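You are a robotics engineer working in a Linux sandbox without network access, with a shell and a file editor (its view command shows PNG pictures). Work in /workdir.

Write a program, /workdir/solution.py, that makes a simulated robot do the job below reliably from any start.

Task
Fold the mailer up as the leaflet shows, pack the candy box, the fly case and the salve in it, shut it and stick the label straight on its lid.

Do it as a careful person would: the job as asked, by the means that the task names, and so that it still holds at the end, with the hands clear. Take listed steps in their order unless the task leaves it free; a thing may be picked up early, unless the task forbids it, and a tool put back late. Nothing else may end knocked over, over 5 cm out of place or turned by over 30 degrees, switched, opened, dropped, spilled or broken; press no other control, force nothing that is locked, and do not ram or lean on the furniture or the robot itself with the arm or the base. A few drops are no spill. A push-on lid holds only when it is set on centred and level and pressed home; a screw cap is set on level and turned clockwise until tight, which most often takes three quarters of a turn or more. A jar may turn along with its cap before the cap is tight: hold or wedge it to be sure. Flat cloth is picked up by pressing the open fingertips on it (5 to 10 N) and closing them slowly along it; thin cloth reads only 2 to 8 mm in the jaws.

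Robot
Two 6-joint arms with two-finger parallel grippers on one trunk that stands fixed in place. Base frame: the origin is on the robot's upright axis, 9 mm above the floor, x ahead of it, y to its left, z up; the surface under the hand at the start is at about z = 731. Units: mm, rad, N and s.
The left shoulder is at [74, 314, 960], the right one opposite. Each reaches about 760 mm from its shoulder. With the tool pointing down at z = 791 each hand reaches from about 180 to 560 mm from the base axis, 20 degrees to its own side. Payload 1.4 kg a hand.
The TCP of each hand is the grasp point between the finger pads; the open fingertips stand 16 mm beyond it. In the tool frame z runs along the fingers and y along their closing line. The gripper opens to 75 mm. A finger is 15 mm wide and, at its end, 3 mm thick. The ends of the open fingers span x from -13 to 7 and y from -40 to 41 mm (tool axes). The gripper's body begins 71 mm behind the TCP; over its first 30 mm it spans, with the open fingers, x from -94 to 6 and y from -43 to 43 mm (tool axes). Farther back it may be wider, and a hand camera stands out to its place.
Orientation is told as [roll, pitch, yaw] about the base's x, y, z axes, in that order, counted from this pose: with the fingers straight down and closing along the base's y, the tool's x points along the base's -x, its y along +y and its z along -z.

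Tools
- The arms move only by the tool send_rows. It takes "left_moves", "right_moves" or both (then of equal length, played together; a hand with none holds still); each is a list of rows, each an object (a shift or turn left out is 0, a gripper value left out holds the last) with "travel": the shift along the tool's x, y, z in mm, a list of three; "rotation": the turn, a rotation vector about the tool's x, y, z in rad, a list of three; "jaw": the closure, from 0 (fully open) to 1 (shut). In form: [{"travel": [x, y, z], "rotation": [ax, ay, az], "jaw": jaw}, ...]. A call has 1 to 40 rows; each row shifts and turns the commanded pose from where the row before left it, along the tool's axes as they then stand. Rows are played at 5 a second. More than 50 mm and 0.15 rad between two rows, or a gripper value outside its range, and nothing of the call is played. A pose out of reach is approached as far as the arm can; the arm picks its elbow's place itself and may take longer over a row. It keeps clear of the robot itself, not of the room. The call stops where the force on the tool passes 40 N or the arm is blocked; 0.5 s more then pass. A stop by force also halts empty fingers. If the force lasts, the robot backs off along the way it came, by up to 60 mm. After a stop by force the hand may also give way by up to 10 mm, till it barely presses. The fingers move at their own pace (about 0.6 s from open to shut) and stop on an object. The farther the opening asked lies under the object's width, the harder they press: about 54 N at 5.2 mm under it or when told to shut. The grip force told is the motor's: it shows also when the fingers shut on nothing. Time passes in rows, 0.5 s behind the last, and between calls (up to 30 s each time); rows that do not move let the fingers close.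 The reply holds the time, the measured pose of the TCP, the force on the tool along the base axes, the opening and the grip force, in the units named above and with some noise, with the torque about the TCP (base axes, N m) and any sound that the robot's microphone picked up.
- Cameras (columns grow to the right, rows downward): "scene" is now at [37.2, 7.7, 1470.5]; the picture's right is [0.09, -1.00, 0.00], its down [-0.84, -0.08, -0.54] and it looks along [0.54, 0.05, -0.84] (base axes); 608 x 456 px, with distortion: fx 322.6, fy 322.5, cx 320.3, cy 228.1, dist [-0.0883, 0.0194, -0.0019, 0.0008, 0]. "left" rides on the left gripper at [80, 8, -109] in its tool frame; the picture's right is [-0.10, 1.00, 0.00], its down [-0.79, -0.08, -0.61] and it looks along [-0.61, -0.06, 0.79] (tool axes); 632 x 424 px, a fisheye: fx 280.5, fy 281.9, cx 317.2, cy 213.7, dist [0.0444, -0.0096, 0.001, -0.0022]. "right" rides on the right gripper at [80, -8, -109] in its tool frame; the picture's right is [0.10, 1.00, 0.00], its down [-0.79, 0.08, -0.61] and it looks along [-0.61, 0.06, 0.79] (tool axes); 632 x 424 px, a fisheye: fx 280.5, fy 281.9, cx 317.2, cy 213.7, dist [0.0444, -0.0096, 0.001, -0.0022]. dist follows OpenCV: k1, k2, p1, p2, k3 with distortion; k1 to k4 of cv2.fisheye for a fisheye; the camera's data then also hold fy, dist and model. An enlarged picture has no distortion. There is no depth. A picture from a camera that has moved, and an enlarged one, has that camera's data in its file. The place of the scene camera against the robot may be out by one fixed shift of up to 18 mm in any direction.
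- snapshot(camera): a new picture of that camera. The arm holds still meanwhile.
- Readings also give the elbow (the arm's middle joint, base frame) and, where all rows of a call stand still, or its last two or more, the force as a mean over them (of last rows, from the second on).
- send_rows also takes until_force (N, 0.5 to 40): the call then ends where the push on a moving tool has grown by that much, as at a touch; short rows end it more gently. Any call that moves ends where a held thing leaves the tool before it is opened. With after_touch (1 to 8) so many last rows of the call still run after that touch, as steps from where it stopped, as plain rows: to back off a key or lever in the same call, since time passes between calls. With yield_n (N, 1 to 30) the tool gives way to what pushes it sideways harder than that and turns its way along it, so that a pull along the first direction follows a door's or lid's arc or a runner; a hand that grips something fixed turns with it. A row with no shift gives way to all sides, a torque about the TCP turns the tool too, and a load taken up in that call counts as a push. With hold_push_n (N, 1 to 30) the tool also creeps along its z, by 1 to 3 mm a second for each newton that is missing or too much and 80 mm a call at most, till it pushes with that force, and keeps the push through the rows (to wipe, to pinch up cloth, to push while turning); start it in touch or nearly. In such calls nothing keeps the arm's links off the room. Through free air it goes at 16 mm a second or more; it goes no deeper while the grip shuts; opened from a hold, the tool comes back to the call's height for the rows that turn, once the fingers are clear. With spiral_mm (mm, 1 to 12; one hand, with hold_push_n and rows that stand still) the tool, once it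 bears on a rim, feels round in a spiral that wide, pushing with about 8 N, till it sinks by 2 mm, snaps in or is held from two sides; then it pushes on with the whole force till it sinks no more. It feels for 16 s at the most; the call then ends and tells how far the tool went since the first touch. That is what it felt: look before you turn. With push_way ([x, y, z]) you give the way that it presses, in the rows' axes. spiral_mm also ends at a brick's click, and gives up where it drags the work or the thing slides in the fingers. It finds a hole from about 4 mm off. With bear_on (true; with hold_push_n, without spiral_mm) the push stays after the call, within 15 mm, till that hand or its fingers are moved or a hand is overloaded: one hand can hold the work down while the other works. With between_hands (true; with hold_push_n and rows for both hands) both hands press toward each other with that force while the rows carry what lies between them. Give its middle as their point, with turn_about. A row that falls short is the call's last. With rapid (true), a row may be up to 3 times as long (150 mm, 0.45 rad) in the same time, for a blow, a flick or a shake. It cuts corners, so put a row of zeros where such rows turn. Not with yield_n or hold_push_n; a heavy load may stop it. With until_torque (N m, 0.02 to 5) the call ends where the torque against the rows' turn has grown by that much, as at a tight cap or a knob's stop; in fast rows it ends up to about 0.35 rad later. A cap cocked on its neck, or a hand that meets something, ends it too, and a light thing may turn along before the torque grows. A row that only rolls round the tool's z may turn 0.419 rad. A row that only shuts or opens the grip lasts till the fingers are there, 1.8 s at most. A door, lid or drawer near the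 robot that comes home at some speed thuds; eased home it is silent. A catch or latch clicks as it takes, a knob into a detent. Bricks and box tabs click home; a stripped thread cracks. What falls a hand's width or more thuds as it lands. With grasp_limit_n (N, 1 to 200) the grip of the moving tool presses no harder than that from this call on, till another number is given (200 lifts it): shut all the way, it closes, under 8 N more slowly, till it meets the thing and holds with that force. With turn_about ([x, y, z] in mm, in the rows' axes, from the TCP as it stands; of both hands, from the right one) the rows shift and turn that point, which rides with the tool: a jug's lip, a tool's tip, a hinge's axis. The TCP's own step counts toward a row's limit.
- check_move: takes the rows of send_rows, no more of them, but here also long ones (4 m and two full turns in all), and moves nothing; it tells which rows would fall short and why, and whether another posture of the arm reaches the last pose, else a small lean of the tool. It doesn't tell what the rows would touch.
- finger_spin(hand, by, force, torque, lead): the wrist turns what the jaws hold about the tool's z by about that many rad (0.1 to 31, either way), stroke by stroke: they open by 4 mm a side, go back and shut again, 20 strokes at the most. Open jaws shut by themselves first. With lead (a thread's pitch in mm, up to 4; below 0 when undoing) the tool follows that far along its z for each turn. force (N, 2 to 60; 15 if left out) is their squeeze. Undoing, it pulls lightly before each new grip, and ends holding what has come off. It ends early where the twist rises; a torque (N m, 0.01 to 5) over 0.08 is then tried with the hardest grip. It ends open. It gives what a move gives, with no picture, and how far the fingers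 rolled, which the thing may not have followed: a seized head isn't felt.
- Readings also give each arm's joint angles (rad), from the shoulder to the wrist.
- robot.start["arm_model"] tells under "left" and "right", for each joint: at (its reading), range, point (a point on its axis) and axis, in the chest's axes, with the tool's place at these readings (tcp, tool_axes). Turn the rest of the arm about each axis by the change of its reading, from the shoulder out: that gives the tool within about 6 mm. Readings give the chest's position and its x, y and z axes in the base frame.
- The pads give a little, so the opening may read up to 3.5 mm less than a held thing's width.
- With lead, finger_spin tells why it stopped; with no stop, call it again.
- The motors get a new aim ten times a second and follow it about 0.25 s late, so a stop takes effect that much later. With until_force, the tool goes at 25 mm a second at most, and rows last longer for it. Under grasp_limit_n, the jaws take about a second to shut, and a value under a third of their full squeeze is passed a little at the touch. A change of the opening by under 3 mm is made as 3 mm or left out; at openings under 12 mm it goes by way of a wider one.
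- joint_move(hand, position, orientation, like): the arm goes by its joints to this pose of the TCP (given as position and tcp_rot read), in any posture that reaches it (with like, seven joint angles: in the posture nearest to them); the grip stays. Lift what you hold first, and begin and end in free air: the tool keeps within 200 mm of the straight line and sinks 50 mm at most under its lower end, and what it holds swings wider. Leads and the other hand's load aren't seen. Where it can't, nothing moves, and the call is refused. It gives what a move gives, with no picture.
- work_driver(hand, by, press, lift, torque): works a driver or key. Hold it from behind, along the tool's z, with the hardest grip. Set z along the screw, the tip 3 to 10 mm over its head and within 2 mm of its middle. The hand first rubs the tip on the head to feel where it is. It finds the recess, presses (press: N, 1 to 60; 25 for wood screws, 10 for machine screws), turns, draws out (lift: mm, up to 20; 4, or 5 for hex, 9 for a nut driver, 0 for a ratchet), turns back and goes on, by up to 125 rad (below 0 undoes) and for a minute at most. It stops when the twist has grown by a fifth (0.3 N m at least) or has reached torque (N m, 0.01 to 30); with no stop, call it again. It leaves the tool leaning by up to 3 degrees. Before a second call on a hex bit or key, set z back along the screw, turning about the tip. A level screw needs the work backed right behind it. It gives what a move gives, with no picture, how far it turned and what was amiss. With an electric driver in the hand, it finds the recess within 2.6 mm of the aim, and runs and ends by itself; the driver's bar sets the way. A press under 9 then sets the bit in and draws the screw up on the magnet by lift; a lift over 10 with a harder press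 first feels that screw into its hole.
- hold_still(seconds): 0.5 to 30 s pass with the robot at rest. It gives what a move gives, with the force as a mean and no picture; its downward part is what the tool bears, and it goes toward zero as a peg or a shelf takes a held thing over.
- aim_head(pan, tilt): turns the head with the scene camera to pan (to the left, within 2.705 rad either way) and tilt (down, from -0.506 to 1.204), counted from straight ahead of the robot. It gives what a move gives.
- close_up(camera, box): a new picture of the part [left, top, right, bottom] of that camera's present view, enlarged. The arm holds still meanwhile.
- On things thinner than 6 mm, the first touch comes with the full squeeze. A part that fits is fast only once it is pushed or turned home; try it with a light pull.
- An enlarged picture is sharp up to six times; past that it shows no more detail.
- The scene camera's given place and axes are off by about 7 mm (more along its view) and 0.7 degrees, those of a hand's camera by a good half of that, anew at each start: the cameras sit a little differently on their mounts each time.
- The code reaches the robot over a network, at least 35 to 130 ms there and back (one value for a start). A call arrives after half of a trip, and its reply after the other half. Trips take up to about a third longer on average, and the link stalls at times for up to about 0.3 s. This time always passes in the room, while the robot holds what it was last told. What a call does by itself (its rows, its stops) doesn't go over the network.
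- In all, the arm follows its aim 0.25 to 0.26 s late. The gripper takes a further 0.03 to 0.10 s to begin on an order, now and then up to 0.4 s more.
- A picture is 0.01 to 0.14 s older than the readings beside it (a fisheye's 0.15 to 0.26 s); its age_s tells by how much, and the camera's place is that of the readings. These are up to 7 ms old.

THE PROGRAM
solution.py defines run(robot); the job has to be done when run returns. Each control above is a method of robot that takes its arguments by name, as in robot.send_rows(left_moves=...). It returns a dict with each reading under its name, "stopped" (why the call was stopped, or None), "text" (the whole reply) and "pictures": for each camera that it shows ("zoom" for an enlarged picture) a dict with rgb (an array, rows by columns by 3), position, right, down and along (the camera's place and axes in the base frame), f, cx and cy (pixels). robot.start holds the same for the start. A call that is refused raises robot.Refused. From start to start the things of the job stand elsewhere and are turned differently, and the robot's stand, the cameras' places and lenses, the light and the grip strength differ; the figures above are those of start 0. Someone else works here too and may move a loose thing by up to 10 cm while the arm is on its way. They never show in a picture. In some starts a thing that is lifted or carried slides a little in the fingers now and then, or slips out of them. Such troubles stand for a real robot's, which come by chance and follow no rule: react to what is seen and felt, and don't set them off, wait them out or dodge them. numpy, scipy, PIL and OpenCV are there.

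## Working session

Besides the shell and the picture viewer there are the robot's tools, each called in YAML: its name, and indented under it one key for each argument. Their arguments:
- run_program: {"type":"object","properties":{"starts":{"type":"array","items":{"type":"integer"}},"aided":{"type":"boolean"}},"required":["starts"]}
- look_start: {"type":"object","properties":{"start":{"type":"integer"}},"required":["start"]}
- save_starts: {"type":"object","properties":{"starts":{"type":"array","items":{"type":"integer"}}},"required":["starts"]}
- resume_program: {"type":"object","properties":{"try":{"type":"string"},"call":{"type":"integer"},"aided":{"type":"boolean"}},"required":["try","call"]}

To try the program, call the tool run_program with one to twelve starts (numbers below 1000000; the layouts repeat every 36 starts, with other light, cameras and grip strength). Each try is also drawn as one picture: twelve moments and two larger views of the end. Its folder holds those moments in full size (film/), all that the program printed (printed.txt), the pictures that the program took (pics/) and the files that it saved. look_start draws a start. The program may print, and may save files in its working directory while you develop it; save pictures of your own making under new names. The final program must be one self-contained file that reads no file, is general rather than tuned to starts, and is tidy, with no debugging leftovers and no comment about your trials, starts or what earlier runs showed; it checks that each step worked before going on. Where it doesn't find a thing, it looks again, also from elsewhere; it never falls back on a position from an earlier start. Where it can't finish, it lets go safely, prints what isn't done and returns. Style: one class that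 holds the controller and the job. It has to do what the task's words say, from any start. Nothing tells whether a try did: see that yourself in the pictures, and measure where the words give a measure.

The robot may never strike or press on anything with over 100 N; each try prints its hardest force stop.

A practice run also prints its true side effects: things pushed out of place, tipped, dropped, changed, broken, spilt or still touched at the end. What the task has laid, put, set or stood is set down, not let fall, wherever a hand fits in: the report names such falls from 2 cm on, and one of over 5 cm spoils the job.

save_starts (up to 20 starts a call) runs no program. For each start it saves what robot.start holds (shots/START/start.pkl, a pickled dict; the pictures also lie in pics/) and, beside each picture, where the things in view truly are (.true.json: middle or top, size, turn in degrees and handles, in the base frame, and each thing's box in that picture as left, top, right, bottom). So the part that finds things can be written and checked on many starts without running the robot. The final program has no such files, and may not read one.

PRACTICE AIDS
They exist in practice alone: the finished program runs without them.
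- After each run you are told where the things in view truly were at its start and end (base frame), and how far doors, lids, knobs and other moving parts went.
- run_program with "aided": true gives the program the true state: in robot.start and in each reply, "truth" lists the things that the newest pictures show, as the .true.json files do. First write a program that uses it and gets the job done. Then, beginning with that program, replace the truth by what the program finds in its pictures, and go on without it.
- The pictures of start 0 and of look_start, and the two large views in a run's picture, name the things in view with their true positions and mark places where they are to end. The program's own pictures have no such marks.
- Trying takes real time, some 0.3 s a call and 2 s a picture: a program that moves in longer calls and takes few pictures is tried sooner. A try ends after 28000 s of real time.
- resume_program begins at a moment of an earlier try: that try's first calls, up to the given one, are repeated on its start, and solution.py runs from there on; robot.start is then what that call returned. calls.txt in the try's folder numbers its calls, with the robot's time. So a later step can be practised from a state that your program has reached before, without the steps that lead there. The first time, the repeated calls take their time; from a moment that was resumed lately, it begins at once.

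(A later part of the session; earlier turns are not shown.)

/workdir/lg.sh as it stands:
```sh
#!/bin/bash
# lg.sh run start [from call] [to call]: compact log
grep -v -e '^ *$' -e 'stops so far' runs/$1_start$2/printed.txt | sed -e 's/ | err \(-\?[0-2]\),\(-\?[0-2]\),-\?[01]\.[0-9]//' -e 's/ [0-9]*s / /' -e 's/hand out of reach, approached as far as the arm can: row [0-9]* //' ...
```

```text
truly, at the end (base frame, mm): mailer middle [440.0, 51.0, 739.0], turned -93.0 degrees; fly case middle [445.0, 53.0, 766.0], turned 89.0 degrees; label middle [437.0, 30.0, 797.0], turned -91.0 degrees; label feeder middle [305.0, -344.0, 775.0], turned -90.0 degrees; mailer left wall top middle [445.0, 141.0, 798.0], turned to 83.7 degrees (shut 90.0, open 0.0); mailer left front ear middle [416.0, 143.0, 767.0], turned to 89.4 degrees (shut 90.0, open 0.0); mailer left outer wall middle [445.0, 145.0, 768.0], turned to 89.5 degrees (shut 90.0, open 0.0); mailer left inner wall middle [445.0, 137.0, 770.0], turned to 95.6 degrees (shut 90.0, open 0.0); mailer left lid wing middle [446.0, 131.0, 774.0], turned to 95.2 degrees (shut 90.0, open 0.0); mailer front wall middle [388.0, 54.0, 768.0], turned to 89.3 degrees (shut 90.0, open 0.0); mailer tuck flap middle [391.0, 54.0, 767.0], turned to 88.1 degrees (shut 90.0, open 0.0); mailer lid middle [441.0, 51.0, 795.0], turned to 91.5 degrees (shut 90.0, open 0.0)
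truly, parts that move: mailer right inner wall turns from 90 (shut) to 0 (open) degrees: -0 at the start, -0.1 to 133.5 on the way, 91.9 at the end; mailer right wall top turns from 90 (shut) to 0 (open) degrees: -0 at the start, -0 to 94.4 on the way, 87.4 at the end; mailer right outer wall turns from 90 (shut) to 0 (open) degrees: -0 at the start, -0 to 90.5 on the way, 89.5 at the end; mailer right back ear turns from 90 (shut) to 0 (open) degrees: 0 at the start, -34.7 to 167.3 on the way, 89.5 at the end; mailer tuck flap turns from 90 (shut) to 0 (open) degrees: -0 at the start, -0 to 111.3 on the way, 88.1 at the end; mailer right front ear turns from 90 (shut) to 0 (open) degrees: -0 at the start, -33.6 to 160.8 on the way, 89.4 at the end; mailer right lid wing turns from 90 (shut) to 0 (open) degrees: 0 at the start, -13.7 to 164 on the way, 96.6 at the end; mailer left lid wing turns from 90 (shut) to 0 (open) degrees: 0 at the start, -0.6 to 161.8 on the way, 95.2 at the end

start 24: the program ran to its end; ended at 591 s after 371 calls; force stops 0; side effects: none; picture: runs/088_start24/film.png
truly, at the start (base frame, mm): mailer middle [486.0, -141.0, 743.0], turned 122.0 degrees; candy box middle [474.0, 316.0, 750.0], turned 177.0 degrees; mailer inside top [483.0, -143.0, 744.0], turned 122.0 degrees; fly case middle [572.0, 164.0, 750.0], turned -65.0 degrees; salve middle [572.0, 287.0, 750.0], turned 165.0 degrees; label middle [425.0, -437.0, 817.0], turned -78.0 degrees; mailer right lid wing middle [296.0, -137.0, 743.0], turned to 0.0 degrees (shut 90.0, open 0.0); mailer right back ear middle [360.0, -87.0, 743.0], turned to 0.0 degrees (shut 90.0, open 0.0); mailer lid middle [350.0, -225.0, 743.0], turned to -0.0 degrees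 (shut 90.0, open 0.0); mailer back wall middle [418.0, -184.0, 743.0], turned to -0.0 degrees (shut 90.0, open 0.0); mailer tuck flap middle [286.0, -264.0, 743.0], turned to -0.0 degrees (shut 90.0, open 0.0); mailer right outer wall middle [422.0, -37.0, 743.0], turned to -0.0 degrees (shut 90.0, open 0.0); mailer right wall top middle [405.0, -10.0, 743.0], turned to -0.0 degrees (shut 90.0, open 0.0); mailer right inner wall middle [389.0, 17.0, 743.0], turned to -0.0 degrees (shut 90.0, open 0.0); mailer left lid wing middle [404.0, -313.0, 743.0], turned to 0.0 degrees (shut 90.0, open 0.0); mailer left back ear middle [478.0, -279.0, 743.0], turned to 0.0 degrees (shut 90.0, open 0.0)
truly, at the end (base frame, mm): mailer middle [482.0, -40.0, 743.0], turned -98.0 degrees; candy box middle [474.0, 316.0, 750.0], turned 177.0 degrees; mailer inside top [486.0, -40.0, 744.0], turned -98.0 degrees; fly case middle [552.0, 186.0, 750.0], turned -65.0 degrees; salve middle [572.0, 287.0, 750.0], turned 165.0 degrees; label middle [425.0, -437.0, 817.0], turned -78.0 degrees; label feeder middle [470.0, -427.0, 779.0], turned -78.0 degrees; mailer right inner wall middle [456.0, -224.0, 743.0], turned to -0.0 degrees (shut 90.0, open 0.0); mailer right front ear middle [402.0, -135.0, 771.0], turned to -43.8 degrees (shut 90.0, open 0.0); mailer right wall top middle [460.0, -193.0, 743.0], turned to 0.2 degrees (shut 90.0, open 0.0); mailer right lid wing middle [540.0, -152.0, 849.0], turned to 0.0 degrees (shut 90.0, open 0.0); mailer right outer wall middle [465.0, -161.0, 743.0], turned to 0.1 degrees (shut 90.0, open 0.0); mailer right back ear middle [528.0, -159.0, 769.0], turned to -12.9 degrees (shut 90.0, open 0.0); mailer left inner wall middle [506.0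, 125.0, 771.0], turned to 68.9 degrees (shut 90.0, open 0.0)
truly, parts that move: mailer right lid wing turns from 90 (shut) to 0 (open) degrees: 0 at the start, 0 to 0 on the way, 0 at the end; mailer right back ear turns from 90 (shut) to 0 (open) degrees: 0 at the start, -28.8 to 0 on the way, -12.9 at the end; mailer lid turns from 90 (shut) to 0 (open) degrees: -0 at the start, -2.7 to 8.3 on the way, -1.1 at the end; mailer back wall turns from 90 (shut) to 0 (open) degrees: -0 at the start, -0.8 to 148.5 on the way, 78.8 at the end; mailer tuck flap turns from 90 (shut) to 0 (open) degrees: -0 at the start, -0 to 0.1 on the way, 0.1 at the end; mailer right outer wall turns from 90 (shut) to 0 (open) degrees: -0 at the start, -0 to 5.5 on the way, 0.1 at the end; mailer right wall top turns from 90 (shut) to 0 (open) degrees: -0 at the start, -0.5 to 0.2 on the way, 0.2 at the end; mailer right inner wall turns from 90 (shut) to 0 (open) degrees: -0 at the start, -0.8 to -0 on the way, -0 at the end

start 3: the program ran to its end; ended at 758 s after 443 calls; force stops 1, the hardest at 44 N; side effects: none; picture: runs/088_start3/film.png
truly, at the start (base frame, mm): mailer middle [372.0, 61.0, 732.0], turned -98.0 degrees; candy box middle [373.0, 482.0, 739.0], turned 21.0 degrees; mailer inside top [376.0, 61.0, 733.0], turned -98.0 degrees; fly case middle [251.0, 395.0, 739.0], turned -74.0 degrees; salve middle [270.0, 281.0, 739.0], turned -98.0 degrees; label middle [517.0, -245.0, 806.0], turned -83.0 degrees; mailer left inner wall middle [398.0, 246.0, 732.0], turned to -0.0 degrees (shut 90.0, open 0.0); mailer left wall top middle [394.0, 215.0, 732.0], turned to -0.0 degrees (shut 90.0, open 0.0); mailer left front ear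 middle [309.0, 184.0, 732.0], turned to -0.0 degrees (shut 90.0, open 0.0); label feeder middle [563.0, -239.0, 768.0], turned -83.0 degrees; mailer left outer wall middle [389.0, 182.0, 732.0], turned to -0.0 degrees (shut 90.0, open 0.0); mailer leaflet middle [554.0, 493.0, 863.0], turned -82.0 degrees; mailer left back ear middle [466.0, 161.0, 732.0], turned to 0.0 degrees (shut 90.0, open 0.0); mailer right inner wall middle [346.0, -123.0, 732.0], turned to -0.0 degrees (shut 90.0, open 0.0); mailer front wall middle [293.0, 72.0, 732.0], turned to 0.0 degrees (shut 90.0, open 0.0); mailer right wall top middle [350.0, -92.0, 732.0], turned to -0.0 degrees (shut 90.0, open 0.0)
truly, at the end (base frame, mm): mailer middle [276.0, 413.0, 758.0], turned -70.0 degrees; candy box middle [374.0, 483.0, 739.0], turned 20.0 degrees; mailer inside top [280.0, 414.0, 758.0], turned -70.0 degrees; fly case middle [251.0, 395.0, 739.0], turned -74.0 degrees; salve middle [270.0, 281.0, 739.0], turned -98.0 degrees; label middle [517.0, -245.0, 806.0], turned -83.0 degrees; mailer front wall middle [245.0, 402.0, 810.0], turned to 84.7 degrees (shut 90.0, open 0.0); mailer right front ear middle [280.0, 295.0, 812.0], turned to -10.7 degrees (shut 90.0, open 0.0); mailer left front ear middle [232.0, 494.0, 799.0], turned to 87.4 degrees (shut 90.0, open 0.0); mailer left inner wall middle [264.0, 540.0, 815.0], turned to 69.3 degrees (shut 90.0, open 0.0); mailer lid middle [382.0, 453.0, 816.0], turned to -0.9 degrees (shut 90.0, open 0.0); mailer tuck flap middle [427.0, 471.0, 873.0], turned to -0.0 degrees (shut 90.0, open 0.0); mailer left wall top middle [247.0, 550.0, 793.0], turned to 15.1 degrees (shut 90.0, open 0.0); mailer left outer wall middle [245.0, 524.0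, 774.0], turned to 42.2 degrees (shut 90.0, open 0.0); mailer left back ear middle [286.0, 513.0, 767.0], turned to 88.1 degrees (shut 90.0, open 0.0); mailer right lid wing middle [418.0, 356.0, 817.0], turned to -0.0 degrees (shut 90.0, open 0.0)
truly, parts that move: mailer left inner wall turns from 90 (shut) to 0 (open) degrees: -0 at the start, -1.5 to 117.7 on the way, 69.3 at the end; mailer left wall top turns from 90 (shut) to 0 (open) degrees: -0 at the start, -2.8 to 119.1 on the way, 15.1 at the end; mailer left front ear turns from 90 (shut) to 0 (open) degrees: -0 at the start, -32 to 152 on the way, 87.4 at the end; mailer left outer wall turns from 90 (shut) to 0 (open) degrees: -0 at the start, -0.1 to 90.4 on the way, 42.2 at the end; mailer left back ear turns from 90 (shut) to 0 (open) degrees: 0 at the start, -34.2 to 153.7 on the way, 88.1 at the end; mailer right inner wall turns from 90 (shut) to 0 (open) degrees: -0 at the start, -0.1 to -0 on the way, -0.1 at the end; mailer front wall turns from 90 (shut) to 0 (open) degrees: 0 at the start, 0 to 147.9 on the way, 84.7 at the end; mailer right wall top turns from 90 (shut) to 0 (open) degrees: -0 at the start, -0 to 0.1 on the way, 0 at the end
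```

```bash
cd /workdir && mkdir -p old/v88 && cp base.py card.py vis.py track.py things.py c?.py old/v88/ && for s in 12 2; do echo "== $s"; ./lg.sh 088 $s; done; echo == 23; ./lg.sh 088 23 250; echo == 24; ./lg.sh 088 24 150
```

```text
== 12
Stopped, as the left hand's camera does not make out the blank. Not done: laying the blank ready, folding it up, packing, shutting the lid, sticking the label on.
== 2
  ! 29 left (row 5: the arm would meet the robot's body; short by 6.0 mm and 0.017 rad)
[38 look] at 303,56,-3
  # left cal 7 [-0.3 -0.2  0.2 -0.2] 0.63 0.2
[68 look] at 303,56,-3
  # right cal 8 [-0.5 -0.4  0.7 -0.3] 0.46 0.1
  # recentre [  2.1 -14.5  -3.6] [  3.8 -18.1   0.5]
Stopped, as the candy box is not to be seen. Not done: laying the blank ready, folding it up, packing, shutting the lid, sticking the label on.
== 23
[250 fold_ear_l_-] Lfe=49~49 at 440,-21,3
[267 fold_ear_l_-] F~77 Lfe=89~92 at 440,-21,3
[281 nudge_walls_l] F~84 B~85 at 440,-21,3
[300 pull_side_l] Lo=49~47 Lt=7~0 Li=25~36 at 439,-21,3
[317 roll_side_l] Lo=52~51 Lt=28~47 Li=69~52 at 439,-22,3
[334 crease_top_l] Lt=35~44 at 439,-24,3
  STOP 358 ['seat_tab:1263', 'go:826', 'move:726', 'play:1765'] stopped in row 3 (left hand): the held thing left the tool; the commanded pose is now the measured one
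  STOP 359 ['seat_tab:1263', 'go:826', 'move:726', 'play:1765'] stopped in row 2 (left hand): the held thing left the tool; the commanded pose is now the measured one
[387 seat_tab_l] Lfe=89~75 Lt=35~44 Li=69~60 at 437,-23,4
[403 crease_top_l] Lt=39~43 at 439,-28,4
[453 seat_tab_l] at 439,-28,4
[468 crease_top_l] Lt=42~43 Li=66~67 at 442,-30,3
[519 seat_tab_l] Li=69~70 at 443,-31,3
[533 crease_top_l] Li=66~68 at 444,-33,3
[584 seat_tab_l] Li=69~69 at 444,-33,3
Stopped, as the tab of the mailer's left side does not click. Not done: folding it up, packing, shutting the lid, sticking the label on.
== 24
[154 slide] at 408,-123,-0
[164 slide] at 433,-34,-0
[174 slide] at 433,-20,-0
[187 raise_inner_l] Lt=7~0 Li=69~78 at 433,-20,-0
  # first -22 20
[200 crease_wall_-] F~25 at 433,-21,-0
  # first 50 20
[213 crease_wall_1] B~20 at 434,-20,-0
[235 bend_front] F~90 Lfe=-21~-21 Rfe=-21~-21 | err -4,-1,0.1 tilt21 at 435,-20,-0
[250 lift_back] F~104 B~8 Lfe=-44~-31 Rfe=-44~-39 tilt5 at 473,-32,-4
[267 lift_back] F~97 B~40 at 471,-30,-1
[293 bend_back] B~89 Lbe~-13 Rbe=-13~-13 at 467,-35,-2
[312 fold_ear_l_1] B~79 Lbe~88 Lt=4~-0 at 467,-35,-2
[332 fold_ear_l_-] Lfe~47 at 471,-37,-5
[351 fold_ear_l_-] at 475,-40,-7
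[370 fold_ear_l_-] at 478,-41,-8
Stopped, as the mailer's left front ear stays at 48 degrees. Not done: folding it up, packing, shutting the lid, sticking the label on.
```

```bash
cd /workdir && echo == 3; ./lg.sh 088 3 250; echo == 26; ./lg.sh 088 26 380
```

```text
== 3
[255 fold_ear_l_1] B~78 Lbe=89~91 Lt=66~0 Li=7~78 at 431,43,6
[276 fold_ear_l_-] Lfe=48~46 Lt=66~0 Li=7~78 at 433,41,6
[294 fold_ear_l_-] F~79 Lfe=88~90 Lt=66~0 Li=7~78 at 433,41,6
[308 nudge_walls_l] F~86 B~90 Lt=66~0 Li=7~78 at 433,42,6
[326 pull_side_l] Lo=44~44 Lt=30~0 Li=3~37 at 433,42,8
[343 roll_side_l] Lo=50~52 Lt=48~46 Li=31~31 at 432,51,9
  STOP 357 ['roll_side:1233', 'go:826', 'move:726', 'play:1765'] stopped in row 2 (left hand): the force on the tool passed its limit at 44 N (the readings are from after
  ! 359 right (row 15: joint 4 at its end (1 is at the shoulder); short by 13.0 mm and 0.017 rad)
[362 roll_side_l] Lfe=84~88 Lbe=82~83 Lo=45~47 at 433,56,8
[379 roll_side_l] Lfe=86~90 Lbe=89~90 Lo=34~31 Lt=43~67 Li=42~19 at 435,55,7
[393 crease_top_l] Lfe=88~90 Lo=52~53 Lt=49~48 at 435,53,8
[442 seat_tab_l] F=85~86 B=84~88 Lo=32~53 Lt=8~48 Li=114~40 | err 236,-250,20.0 tilt45 at 435,53,8
Stopped, as the mailer is not to be seen as it should be. Not done: folding it up, packing, shutting the lid, sticking the label on.
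== 26
[403 seat_tab_l] Lfe=89~99 Lbe=89~76 Lo=90~90 Lt=76~77 Li=103~127 at 393,123,-3
!408 click
[413 press_top_l] F=88~87 Lfe=89~100 Lbe=89~75 Lt=87~81 Li=92~123 at 393,123,-3
[420 shift] Lt=86~89 at 432,190,14
[433 raise_inner_r] Ri~80 at 433,190,13
[452 fold_ear_r_1] Li=94~89 Rbe~100 at 430,189,8
[471 fold_ear_r_-] Rfe~93 at 431,189,8
[478 shift] Lt=84~89 Li=95~89 at 420,139,14
[497 pull_side_r] Ro~44 Ri~36 at 422,138,13
[514 roll_side_r] Ro~52 Rt~45 Ri~47 at 422,139,14
[531 crease_top_r] at 422,142,13
[576 seat_tab_r] B=89~89 Lfe~90 Lbe~90 Rfe=91~94 Rbe=95~97 Ro=20~53 Rt=2~47 Ri=94~49 Rw=-5~-0 | err 446,328,-20.9 tilt63 at 422,142,13
Stopped, as the mailer is not to be seen as it should be. Not done: folding it up, packing, shutting the lid, sticking the label on.
```

```bash
cd /workdir && awk '$1>=497 && $1<=577' runs/088_start26/trace.txt | cut -c1-190
```

```text
498 roll_side:3 L -27,46,104 e 2,-2,-2 F -0,1,4 w0.0 | 
499 roll_side:3 L -10,34,15 e -2,1,0 F 0,0,3 w0.0 | 
500 roll_side:3 L -7,31,8 e 1,-2,6 F -1,1,18 w0.0 | 
501 roll_side:4 R 0,201,122 e 0,-3,-7 F -2,2,1 w54.0 | 
502 roll_side:4 R 3,182,75 e 3,-2,1 F 2,-1,2 w54.0 | Ro=46
503 roll_side:6 R -2,151,80 e -2,-0,-5 F -1,2,1 w54.0 | Rt=38 Ri=7
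504 roll_side:6 R -1,112,83 e -1,1,-4 F -2,3,0 w54.0 | Ro=72 Rt=50 Ri=9
505 roll_side:6 R -1,86,77 e -1,0,-3 F -3,3,0 w54.0 | Ro=82 Rt=60
506 roll_side:6 R 1,74,63 e 1,-1,-1 F -4,5,2 w54.0 | Ro=86 Rt=72 Ri=12
507 roll_side:6 R 3,69,52 e 3,-3,3 F -2,2,2 w54.0 | Ro=90 Rt=78
508 roll_side:6 R 3,72,40 e 3,-2,3 F -4,4,1 w48.1 | Rt=94 Ri=15
509 roll_side:6 R 4,78,34 e 4,1,4 F 0,1,1 w40.0 | Rbe=96 Rt=98 Ri=31
510 roll_side:6 R 3,79,32 e 3,-2,8 F -3,2,4 w30.3 | Ri=41
511 roll_side:7 R 6,89,31 e 6,-1,13 F -2,2,7 w15.2 | Rbe=93 Rt=82 Ri=84
512 roll_side:8 R -1,148,106 e -1,-2,-4 F 4,-4,-1 w74.7 | Rt=47 Ri=44
513 withdraw:5 L -118,297,250 e -2,0,-1 F -2,-1,-2 w0.0  R -302,484,251 e 0,3,-0 F -1,-2,-0 w74.7 | 
515 crease_top:5 L -25,49,106 e 5,0,-1 F 2,-0,2 w0.0 | 
516 crease_top:5 L -8,34,12 e 0,1,-3 F -2,1,2 w0.0 | Rfe=89
517 crease_top:5 L -1,30,9 e 7,-3,7 F -2,1,22 w0.0 | 
518 crease_top:6 R 1,181,105 e 1,-0,-3 F -2,1,-0 w0.0 | 
519 crease_top:6 R -1,135,56 e -1,-0,-6 F -1,2,2 w0.0 | Ro=51
520 settle:9 R -3,136,56 e -3,1,-6 F 2,-0,-3 w0.0 | 
521 settle:9 R 5,135,65 e 5,-0,3 F 3,-2,-2 w0.0 | 
522 settle:9 R -0,134,63 e -0,-1,1 F 1,-1,-2 w0.0 | 
523 settle:9 R 1,137,63 e 1,1,1 F -0,1,-1 w0.0 | 
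524 crease_top:8 R -0,128,52 e -0,-1,-0 F -3,3,3 w0.0 | Ro=49 Rt=56
525 crease_top:9 R -2,85,60 e -2,-4,-3 F -5,7,5 w0.0 | Rbe=90 Ro=90 Rt=68
526 crease_top:11 R -1,83,59 e -1,-6,-1 F -4,5,10 w0.0 | Rt=79
527 withdraw:5 L -115,298,250 e 1,2,-1 F -3,-1,-3 w0.0 | Rt=81
528 crease_top:13 R 1,83,58 e 1,-6,-2 F -1,4,15 w0.0 | Rt=99
529 crease_top:14 R -2,151,107 e -2,1,-3 F 5,-6,-1 w0.0 | Ro=52 Rt=51 y=142
530 withdraw:5 R -305,480,247 e -1,-1,-4 F -2,-3,-2 w0.0 | 
532 seat_tab:3 L -32,47,104 e -2,-2,-3 F 3,0,1 w0.0 | 
533 seat_tab:3 L -8,34,15 e 0,1,-0 F -0,-1,2 w0.0 | 
534 seat_tab:3 L -6,33,7 e 2,0,5 F -2,2,18 w0.0 | 
535 seat_tab:4 R -11,105,119 e -1,-0,-1 F -5,5,-1 w74.7 | 
536 seat_tab:4 R -2,98,41 e -2,-4,-3 F 1,-2,1 w74.7 | 
537 seat_tab:5 R -2,61,47 e -2,5,-6 F -1,5,1 w74.7 | Ro=90
538 seat_tab:7 R -1,78,46 e -1,9,-7 F 3,-4,0 w55.9 | Ro=78 Rt=-7 Ri=120 yaw=11
539 seat_tab:7 R -3,78,41 e -3,9,4 F -5,6,4 w55.9 | Rt=-3
540 seat_tab:7 R -2,78,38 e -2,4,13 F -6,6,6 w55.5 | Rbe=100 Ro=80 Ri=123
541 seat_tab:7 R -0,80,40 e -0,-1,18 F 1,-2,5 w55.5 | 
542 seat_tab:8 R 0,82,40 e 0,-8,8 F 1,-4,1 w55.5 | Rbe=89 Ro=79
543 seat_tab:10 R 1,82,42 e 1,-8,2 F 2,-3,-1 w55.5 | 
544 seat_tab:11 R 1,82,41 e 1,-8,1 F -2,-0,-0 w55.5 | 
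545 seat_tab:12 R 1,77,42 e 1,-13,28 F -5,0,14 w55.1 | 
546 seat_tab:13 R 1,82,38 e 1,-8,24 F -3,-1,11 w55.1 | 
547 seat_tab:14 R 1,83,42 e 1,-7,2 F -3,0,-1 w55.1 | 
548 seat_tab:15 R 1,83,42 e 1,-7,2 F -2,0,0 w56.6 | Ro=77 Rt=10 Ri=112
549 seat_tab:18 R -0,79,40 e -0,-11,3 F -1,-1,5 w56.6 | 
550 seat_tab:18 R 2,77,34 e 2,-13,-3 F 1,-2,7 w56.6 | Rt=11
551 seat_tab:18 R -16,85,0 e -16,-5,-29 F -2,-0,6 w56.2 | Ro=73 Rt=19 Ri=101 y=140
552 seat_tab:19 R -15,86,0 e -15,-4,-0 F -6,4,7 w56.2 | 
553 seat_tab:20 R -12,86,1 e -12,-4,0 F -6,4,6 w54.8 | Ro=75 Rt=6 Ri=113
554 seat_tab:10 R -11,87,12 e -11,-3,-28 F 1,-0,-9 w54.8 | Ro=72 x=434 z=737 tilt=3
555 seat_tab:11 R -11,87,12 e -11,-3,-28 F 2,-2,-8 w54.8 | 
556 seat_tab:12 R -14,85,1 e -14,-5,-13 F -1,-0,3 w54.8 | Rfe=91 Rbe=98 Ro=75 z=733 tilt=0
557 seat_tab:13 R -12,87,2 e -12,-3,-12 F 1,-1,1 w54.8 | 
558 seat_tab:14 R -11,88,12 e -11,-2,-28 F 3,-3,-11 w54.8 | Rbe=96 Ro=73 y=138 z=736 tilt=2
559 seat_tab:15 R -11,89,20 e -11,-1,-20 F -1,1,-6 w57.4 | Rt=13 Ri=98
560 seat_tab:18 R -13,94,6 e -13,4,-10 F -3,3,5 w57.0 | Ro=68 Rt=21 z=733 tilt=0
561 seat_tab:19 R -11,93,6 e -11,3,0 F -3,2,6 w57.0 | 
562 seat_tab:20 R -10,95,5 e -10,5,-1 F -2,1,5 w56.2 | Rt=17 Ri=102
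563 seat_tab:10 R -8,92,13 e -8,2,-27 F -1,-1,-9 w56.2 | Ro=71 Rt=13 x=436
564 seat_tab:11 R -8,92,13 e -8,2,-27 F 0,-1,-8 w56.2 | 
565 seat_tab:12 R -10,93,6 e -10,3,-8 F -2,-0,5 w56.2 | Ro=68 Rt=16 Ri=103
566 seat_tab:13 R -10,95,6 e -10,5,-8 F -1,-1,3 w56.2 | 
567 seat_tab:14 R -8,93,14 e -8,3,-26 F -3,2,-8 w56.2 | Ro=70 Rt=12 z=735
568 seat_tab:15 R -7,92,25 e -7,2,-15 F -1,-1,-4 w57.7 | Ro=72 Rt=15 Ri=84 z=733
569 seat_tab:18 R -7,102,11 e -7,12,-10 F 0,-0,4 w57.7 | Ro=60 Rt=29 Ri=90
570 seat_tab:19 R -9,102,7 e -9,12,-4 F -4,4,4 w57.7 | 
571 seat_tab:20 R -8,102,7 e -8,12,-0 F -6,7,6 w57.0 | Rt=26 Ri=93
572 seat_tab:23 R -7,93,15 e -7,5,-15 F -1,2,-4 w57.0 | Ro=69 Rt=16
573 seat_tab:24 R -6,100,71 e -6,-20,-39 F 7,-12,-13 w57.0 | Ro=46 Ri=95 x=439 y=134 z=760 tilt=17
574 withdraw:5 L -124,290,247 e -2,-2,-4 F -3,-1,-3 w0.0  R -284,497,248 e 12,8,-3 F 1,-2,-2 w57.0 | F=89 Ro=20 Rt=2 x=238 y=-375 z=878 yaw=33 tilt=63
577 let_go:1 L -123,290,247 e -1,-1,-4 F -2,-3,-2 w15.2  R -291,492,249 e 5,3,-2 F -1,-0,-2 w71.8 | Ro=33 x=326 y=-402 z=785 yaw=42 tilt=89
```

```bash
cd /workdir && awk '$1>=305 && $1<=403' runs/088_start23/trace.txt | cut -c1-150 | grep -v -e withdraw -e ':3 R' -e ':5 R'
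```

```text
305 roll_side:4 L -0,179,77 e -0,-1,-0 F -0,0,3 w54.2 | 
306 roll_side:6 L -3,154,82 e -3,3,-3 F -4,1,0 w54.2 | Lo=59 Li=27
307 roll_side:6 L -2,117,84 e -2,5,-4 F -5,2,1 w54.2 | B=80 Lbe=87 Lo=80 Lt=8 Li=37
308 roll_side:6 L 1,91,78 e 1,5,-2 F -0,1,1 w54.2 | Lbe=90 Lo=90 Lt=11 Li=50 y=-20
309 roll_side:6 L 2,79,67 e 2,4,2 F -2,2,3 w54.2 | Lt=14 Li=69
310 roll_side:6 L 4,73,54 e 4,0,4 F 1,1,3 w54.2 | Li=84
311 roll_side:6 L 4,72,42 e 4,-2,6 F -6,3,3 w48.1 | Lo=88 Lt=17 Li=101
312 roll_side:6 L 4,75,36 e 4,-2,6 F -2,1,1 w40.3 | Li=116
313 roll_side:6 L 4,78,31 e 4,-3,7 F -2,1,2 w30.2 | Lo=90 Li=129
314 roll_side:7 L 6,89,29 e 6,-1,11 F 1,-2,5 w8.1 | Lt=57 Li=122
315 roll_side:8 L 0,148,108 e 0,-2,-2 F 3,-2,-1 w75.1 | Lo=52 Lt=28 Li=69
321 crease_top:6 L -2,184,103 e -2,1,-4 F -4,-0,1 w0.0 | 
322 crease_top:6 L -1,137,60 e -1,1,-1 F -2,2,1 w0.0 | 
323 settle:9 L 1,135,62 e 1,-1,1 F 2,-1,1 w0.0 | 
324 settle:9 L 2,137,62 e 2,0,1 F 2,-0,0 w0.0 | 
325 settle:9 L -2,138,60 e -2,2,-2 F 1,-2,0 w0.0 | 
326 settle:9 L 0,136,61 e 0,-1,-1 F 1,-0,0 w0.0 | 
327 crease_top:8 L -2,133,52 e -2,3,0 F -3,4,6 w0.0 | Lo=50 Lt=33
328 crease_top:9 L -3,89,64 e -3,0,1 F -4,6,7 w0.0 | Lfe=94 Lbe=92 Lo=91 Lt=41
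329 crease_top:11 L -2,85,65 e -2,-4,5 F -1,2,13 w0.0 | Lt=52
331 crease_top:13 L -2,84,63 e -2,-5,3 F -2,2,16 w0.0 | Lfe=90 Lt=63
332 crease_top:14 L -4,150,104 e -4,0,-6 F 5,-3,-1 w0.0 | Lfe=89 Lbe=81 Lo=52 Lt=35 y=-22
338 seat_tab:4 L -11,105,118 e -1,-0,-2 F -4,5,-1 w75.1 | 
339 seat_tab:4 L -1,101,43 e -1,-1,-1 F -0,-0,2 w75.1 | 
340 seat_tab:5 L -2,58,51 e -2,2,-2 F -1,3,-0 w75.1 | B=78 Lbe=90 Lo=90
341 seat_tab:7 L 1,73,50 e 1,3,-3 F 3,-2,0 w46.1 | Lo=88 Lt=37 Li=77
342 seat_tab:7 L 1,73,39 e 1,4,2 F -3,3,1 w46.1 | Lbe=88 Lo=84 Lt=41 Li=87
343 seat_tab:7 L 2,76,27 e 2,2,2 F -3,2,1 w36.0 | Lo=88 Lt=46 Li=99
344 seat_tab:7 L 3,82,23 e 3,1,1 F 2,-2,0 w22.3 | Lbe=90 Lo=90 Lt=49 Li=113
345 seat_tab:8 L -1,88,24 e -1,-2,-8 F 3,-4,-2 w12.8 | Lt=53 Li=121 x=455
346 seat_tab:10 L -2,89,30 e -2,-1,-10 F 4,-3,-4 w12.8 | 
347 seat_tab:11 L -3,90,29 e -3,-0,-11 F 1,-1,-1 w10.7 | Lt=55
348 seat_tab:12 L -2,87,20 e -2,-3,6 F -1,0,7 w10.4 | Lt=57
349 seat_tab:13 L -0,87,19 e -0,-3,5 F -1,0,1 w16.5 | Lt=52 Li=118
350 seat_tab:14 L -3,87,34 e -3,-3,-6 F -3,1,-1 w16.5 | Lt=50
351 seat_tab:15 L -3,88,35 e -3,-2,-5 F 2,-0,0 w12.8 | Li=121
352 seat_tab:18 L -3,91,27 e -3,1,-3 F -1,1,4 w10.4 | Lt=56
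353 seat_tab:18 L -2,90,19 e -2,-0,-4 F 1,0,6 w10.1 | Lt=58
354 seat_tab:18 L -7,85,5 e -7,-5,-10 F 2,-2,9 w10.1 | 
355 seat_tab:19 L -8,88,4 e -8,-2,-1 F -1,-0,5 w10.1 | 
356 seat_tab:20 L -8,93,3 e -8,3,-1 F -2,0,7 w15.1 | 
357 seat_tab:10 L -3,89,34 e -3,-1,-6 F 0,1,-2 w13.3 | Lt=52
360 seat_tab:11 L -2,90,35 e -2,0,-5 F -1,-1,-3 w9.9 | Lt=57
361 seat_tab:12 L 1,89,20 e 1,-1,6 F -0,0,5 w9.9 | Lt=59
362 seat_tab:13 L 2,88,19 e 2,-2,5 F -2,-0,2 w15.9 | Lt=55 Li=117
363 seat_tab:14 L 1,88,35 e 1,-2,-5 F -0,-1,-2 w15.9 | Lt=50 Li=116
364 seat_tab:15 L 1,90,35 e 1,0,-5 F 1,-0,-0 w8.4 | Lt=57 Li=122
365 seat_tab:18 L 3,85,36 e 3,-5,5 F 1,-2,8 w8.4 | Lt=58
366 seat_tab:18 L 3,85,36 e 3,-5,4 F 2,-2,10 w8.4 | Li=121
367 seat_tab:18 L 2,83,36 e 2,-7,4 F 2,-2,14 w8.4 | 
368 seat_tab:18 L 1,84,35 e 1,-6,3 F -0,-1,16 w8.4 | 
369 seat_tab:19 L 1,88,35 e 1,-2,0 F 0,-1,1 w8.4 | 
370 seat_tab:20 L 1,90,35 e 1,-0,-0 F 0,-1,-1 w15.4 | Lt=56 Li=116
371 seat_tab:10 L 1,89,37 e 1,-1,-3 F 3,-4,-2 w15.4 | Lt=54
372 seat_tab:11 L 1,89,37 e 1,-1,-3 F 1,-0,-0 w10.4 | Lt=56 Li=120
373 seat_tab:12 L 2,87,19 e 2,-3,5 F 0,-1,4 w10.4 | Lt=58
374 seat_tab:13 L 3,89,18 e 3,-1,4 F -2,0,2 w16.5 | Lt=56 Li=117
375 seat_tab:14 L 1,89,37 e 1,-1,-3 F 2,-1,-1 w16.5 | Lt=50
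376 seat_tab:15 L 1,90,38 e 1,-0,-2 F 0,-1,-0 w10.4 | Lt=54 Li=121
377 seat_tab:18 L 1,87,36 e 1,-3,2 F 1,-1,5 w10.1 | B=80 Lt=56
378 seat_tab:18 L -3,87,27 e -3,-3,-5 F 1,-1,6 w9.9 | Lt=58
379 seat_tab:18 L -15,86,3 e -15,-4,-19 F 0,-2,7 w9.9 | Lt=60 Li=120
380 seat_tab:19 L -13,88,5 e -13,-2,1 F -3,-1,8 w8.7 | 
381 seat_tab:20 L -8,91,5 e -8,1,-0 F -1,-1,1 w14.8 | Lt=58
382 seat_tab:23 L -3,88,25 e -3,-0,-5 F -0,-0,-1 w49.9 | Lo=88 Lt=46 Li=104
383 seat_tab:24 L 0,121,109 e 0,1,-1 F 4,-2,-1 w49.9 | Lbe=81 Lo=52 Lt=35 Li=69
391 crease_top:6 L -2,183,107 e -2,3,-2 F -3,2,1 w0.0 | 
392 crease_top:6 L 1,135,64 e 1,1,1 F -0,1,2 w0.0 | 
393 settle:9 L 2,134,63 e 2,-1,1 F -0,1,1 w0.0 | 
394 settle:9 L -1,135,61 e -1,0,-1 F 1,0,0 w0.0 | 
395 settle:9 L 0,135,63 e 0,1,0 F 3,-2,-2 w0.0 | 
396 crease_top:8 L -1,130,54 e -1,2,1 F -0,2,5 w0.0 | Lo=50 Lt=39
397 crease_top:9 L -4,87,64 e -4,-2,1 F -4,5,6 w0.0 | Lfe=92 Lbe=91 Lo=91 Lt=49
398 crease_top:11 L -4,85,64 e -4,-4,4 F -4,4,12 w0.0 | Lt=52
400 crease_top:13 L -3,84,62 e -3,-5,2 F -1,3,15 w0.0 | Lfe=90 Lbe=93 Lt=69
401 crease_top:14 L -1,150,108 e -1,0,-2 F 1,-3,-1 w0.0 | Lbe=81 Lo=52 Lt=39 y=-26
```

```bash
cd /workdir && for s in 5 20 28 11 0 18 26; do echo "== $s"; ./lg.sh 088 $s | grep -E 'raise_inner|pull_side|roll_side|crease_top|seat_tab|click' | sed -e 's/ at [-0-9,]*$//' -e 's/ [LR][fb]e[=~][-0-9~]*//g' | tr '\n' ' '; echo; done
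```

```text
== 5
[192 raise_inner_l] Lt=6~0 Li=69~77 [358 pull_side_l] Lo=46~43 Li=26~37 [375 roll_side_l] Lo=51~50 Lt=28~50 Li=71~50 [392 crease_top_l] Lt=54~49 Li=64~73 [442 seat_tab_l] Lo=90~91 Lt=75~91 Li=104~89 !450 click [474 raise_inner_r] Ri~76 [541 pull_side_r] Ro~47 Rt=7~0 Ri=25~38 [558 roll_side_r] Rt=26~52 Ri=71~45 [573 crease_top_r] Ro~54 Rt=54~49 Ri~73 !593 click [599 seat_tab_r] Li=95~90 Ro~91 Rt~93 Ri~101 
== 20
[220 raise_inner_l] Lt=7~0 Li=67~76   STOP 396 ['pull_side:1223', 'go:826', 'move:726', 'play:1765'] stopped in row 1 (right hand): the force on the tool passed its limit at 40 N (the readings are from afte [401 pull_side_l] Lo=45~43 Li=25~35 [418 roll_side_l] Lo=52~49 Lt=28~50 Li=71~50 [435 crease_top_l] Lt=53~52 Li=64~67 !477 click [483 seat_tab_l] Lo=90~91 Lt=79~85 Li=100~112 [515 raise_inner_r] Ri~77 [580 pull_side_r] Ro~43 Ri=29~37 [597 roll_side_r] Ro~50 Rt~48 Ri~52 [612 crease_top_r] Ri~75 !626 click [635 seat_tab_r] Ro~90 Rt~90 Ri~102 
== 28
[183 raise_inner_l] Lt=7~0 Li=69~76 [370 pull_side_l] Lo=45~43 Li=26~35 [387 roll_side_l] Lo=52~50 Lt=28~46 Li=71~54 [404 crease_top_l] F=88~87 Lt=54~49 Li=63~70 !418 click [427 seat_tab_l] Lo=90~90 Lt=79~91 Li=100~105 [456 raise_inner_r] Ri~76 [520 pull_side_r] Ro~44 Ri~35 [537 roll_side_r] Rt~46 Ri~52 [554 crease_top_r] Ro~53 Ri~73 !568 click [577 seat_tab_r] Ro~91 Rt~92 Ri~101 
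== 11
[130 raise_inner_l] Li~78 [317 pull_side_l] Lo~44 Li~38 [334 roll_side_l] Lo~51 Lt~49 Li~48 [351 crease_top_l] Li~70 !369 click [375 seat_tab_l] Lo~91 Lt~92 Li~90 [407 raise_inner_r] Rt=6~-0 Ri=69~78 [470 pull_side_r] Ro~44 Ri=28~38 | err 3,-0,-0.8 [487 roll_side_r] Ro~51 Rt=27~50 Ri=71~48 | err 3,-1,-0.3 [503 crease_top_r] Rt=53~46 Ri~75 !545 click [551 seat_tab_r] Ro~91 Rt~90 Ri~103 
== 0
[103 raise_inner_l] Lt=8~0 Li=67~76 [286 pull_side_l] Lo=45~44 Li=24~33 [303 roll_side_l] Lo=51~50 Lt=28~45 Li=70~55 [320 crease_top_l] Lt=54~49 Li=64~71 !340 click [346 seat_tab_l] Lo=90~90 Lt=80~92 Li=100~103 [375 raise_inner_r] Ri~77 [433 pull_side_r] Ro~46 Ri~31 [450 roll_side_r] Rt~45 Ri~54 [466 crease_top_r] Ro~53 Ri~70   STOP 492 ['seat_tab:1264', 'go:826', 'move:726', 'play:1765'] stopped in row 9 (right hand): the held thing left the tool; the commanded pose is now the measured one !499 click [507 seat_tab_r] Ro~91 Rt~93 Ri~103 
== 18
[193 raise_inner_l] Lt=8~0 Li=67~77 [383 pull_side_l] Lo~49 Li=23~34 [400 roll_side_l] Lt=27~40 Li~58 [414 crease_top_l] Lt~51 Li~68 !434 click [440 seat_tab_l] Lo~90 Lt~94 Li~102 [472 raise_inner_r] Rt=5~0 Ri=72~78 [536 pull_side_r] Ro~44 Ri=28~35 [553 roll_side_r] Rt=28~52 Ri=71~48 [570 crease_top_r] F=90~89 Ro~53 Rt=53~48 Ri~73 !614 click [620 seat_tab_r] Ro~90 Rt~92 Ri~101 
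== 26
[144 raise_inner_l] Lt=8~0 Li=67~76 [321 pull_side_l] Lo=44~42 Li=26~36 [338 roll_side_l] Lo=51~48 Lt=29~58 Li=71~44 [353 crease_top_l] Lt=54~60 Li=63~59 [403 seat_tab_l] Lo=90~90 Lt=76~77 Li=103~127 !408 click [433 raise_inner_r] Ri~80 [497 pull_side_r] Ro~44 Ri~36 [514 roll_side_r] Ro~52 Rt~45 Ri~47 [531 crease_top_r] [576 seat_tab_r] B=89~89 Ro=20~53 Rt=2~47 Ri=94~49 Rw=-5~-0 | err 446,328,-20.9 tilt63 
```

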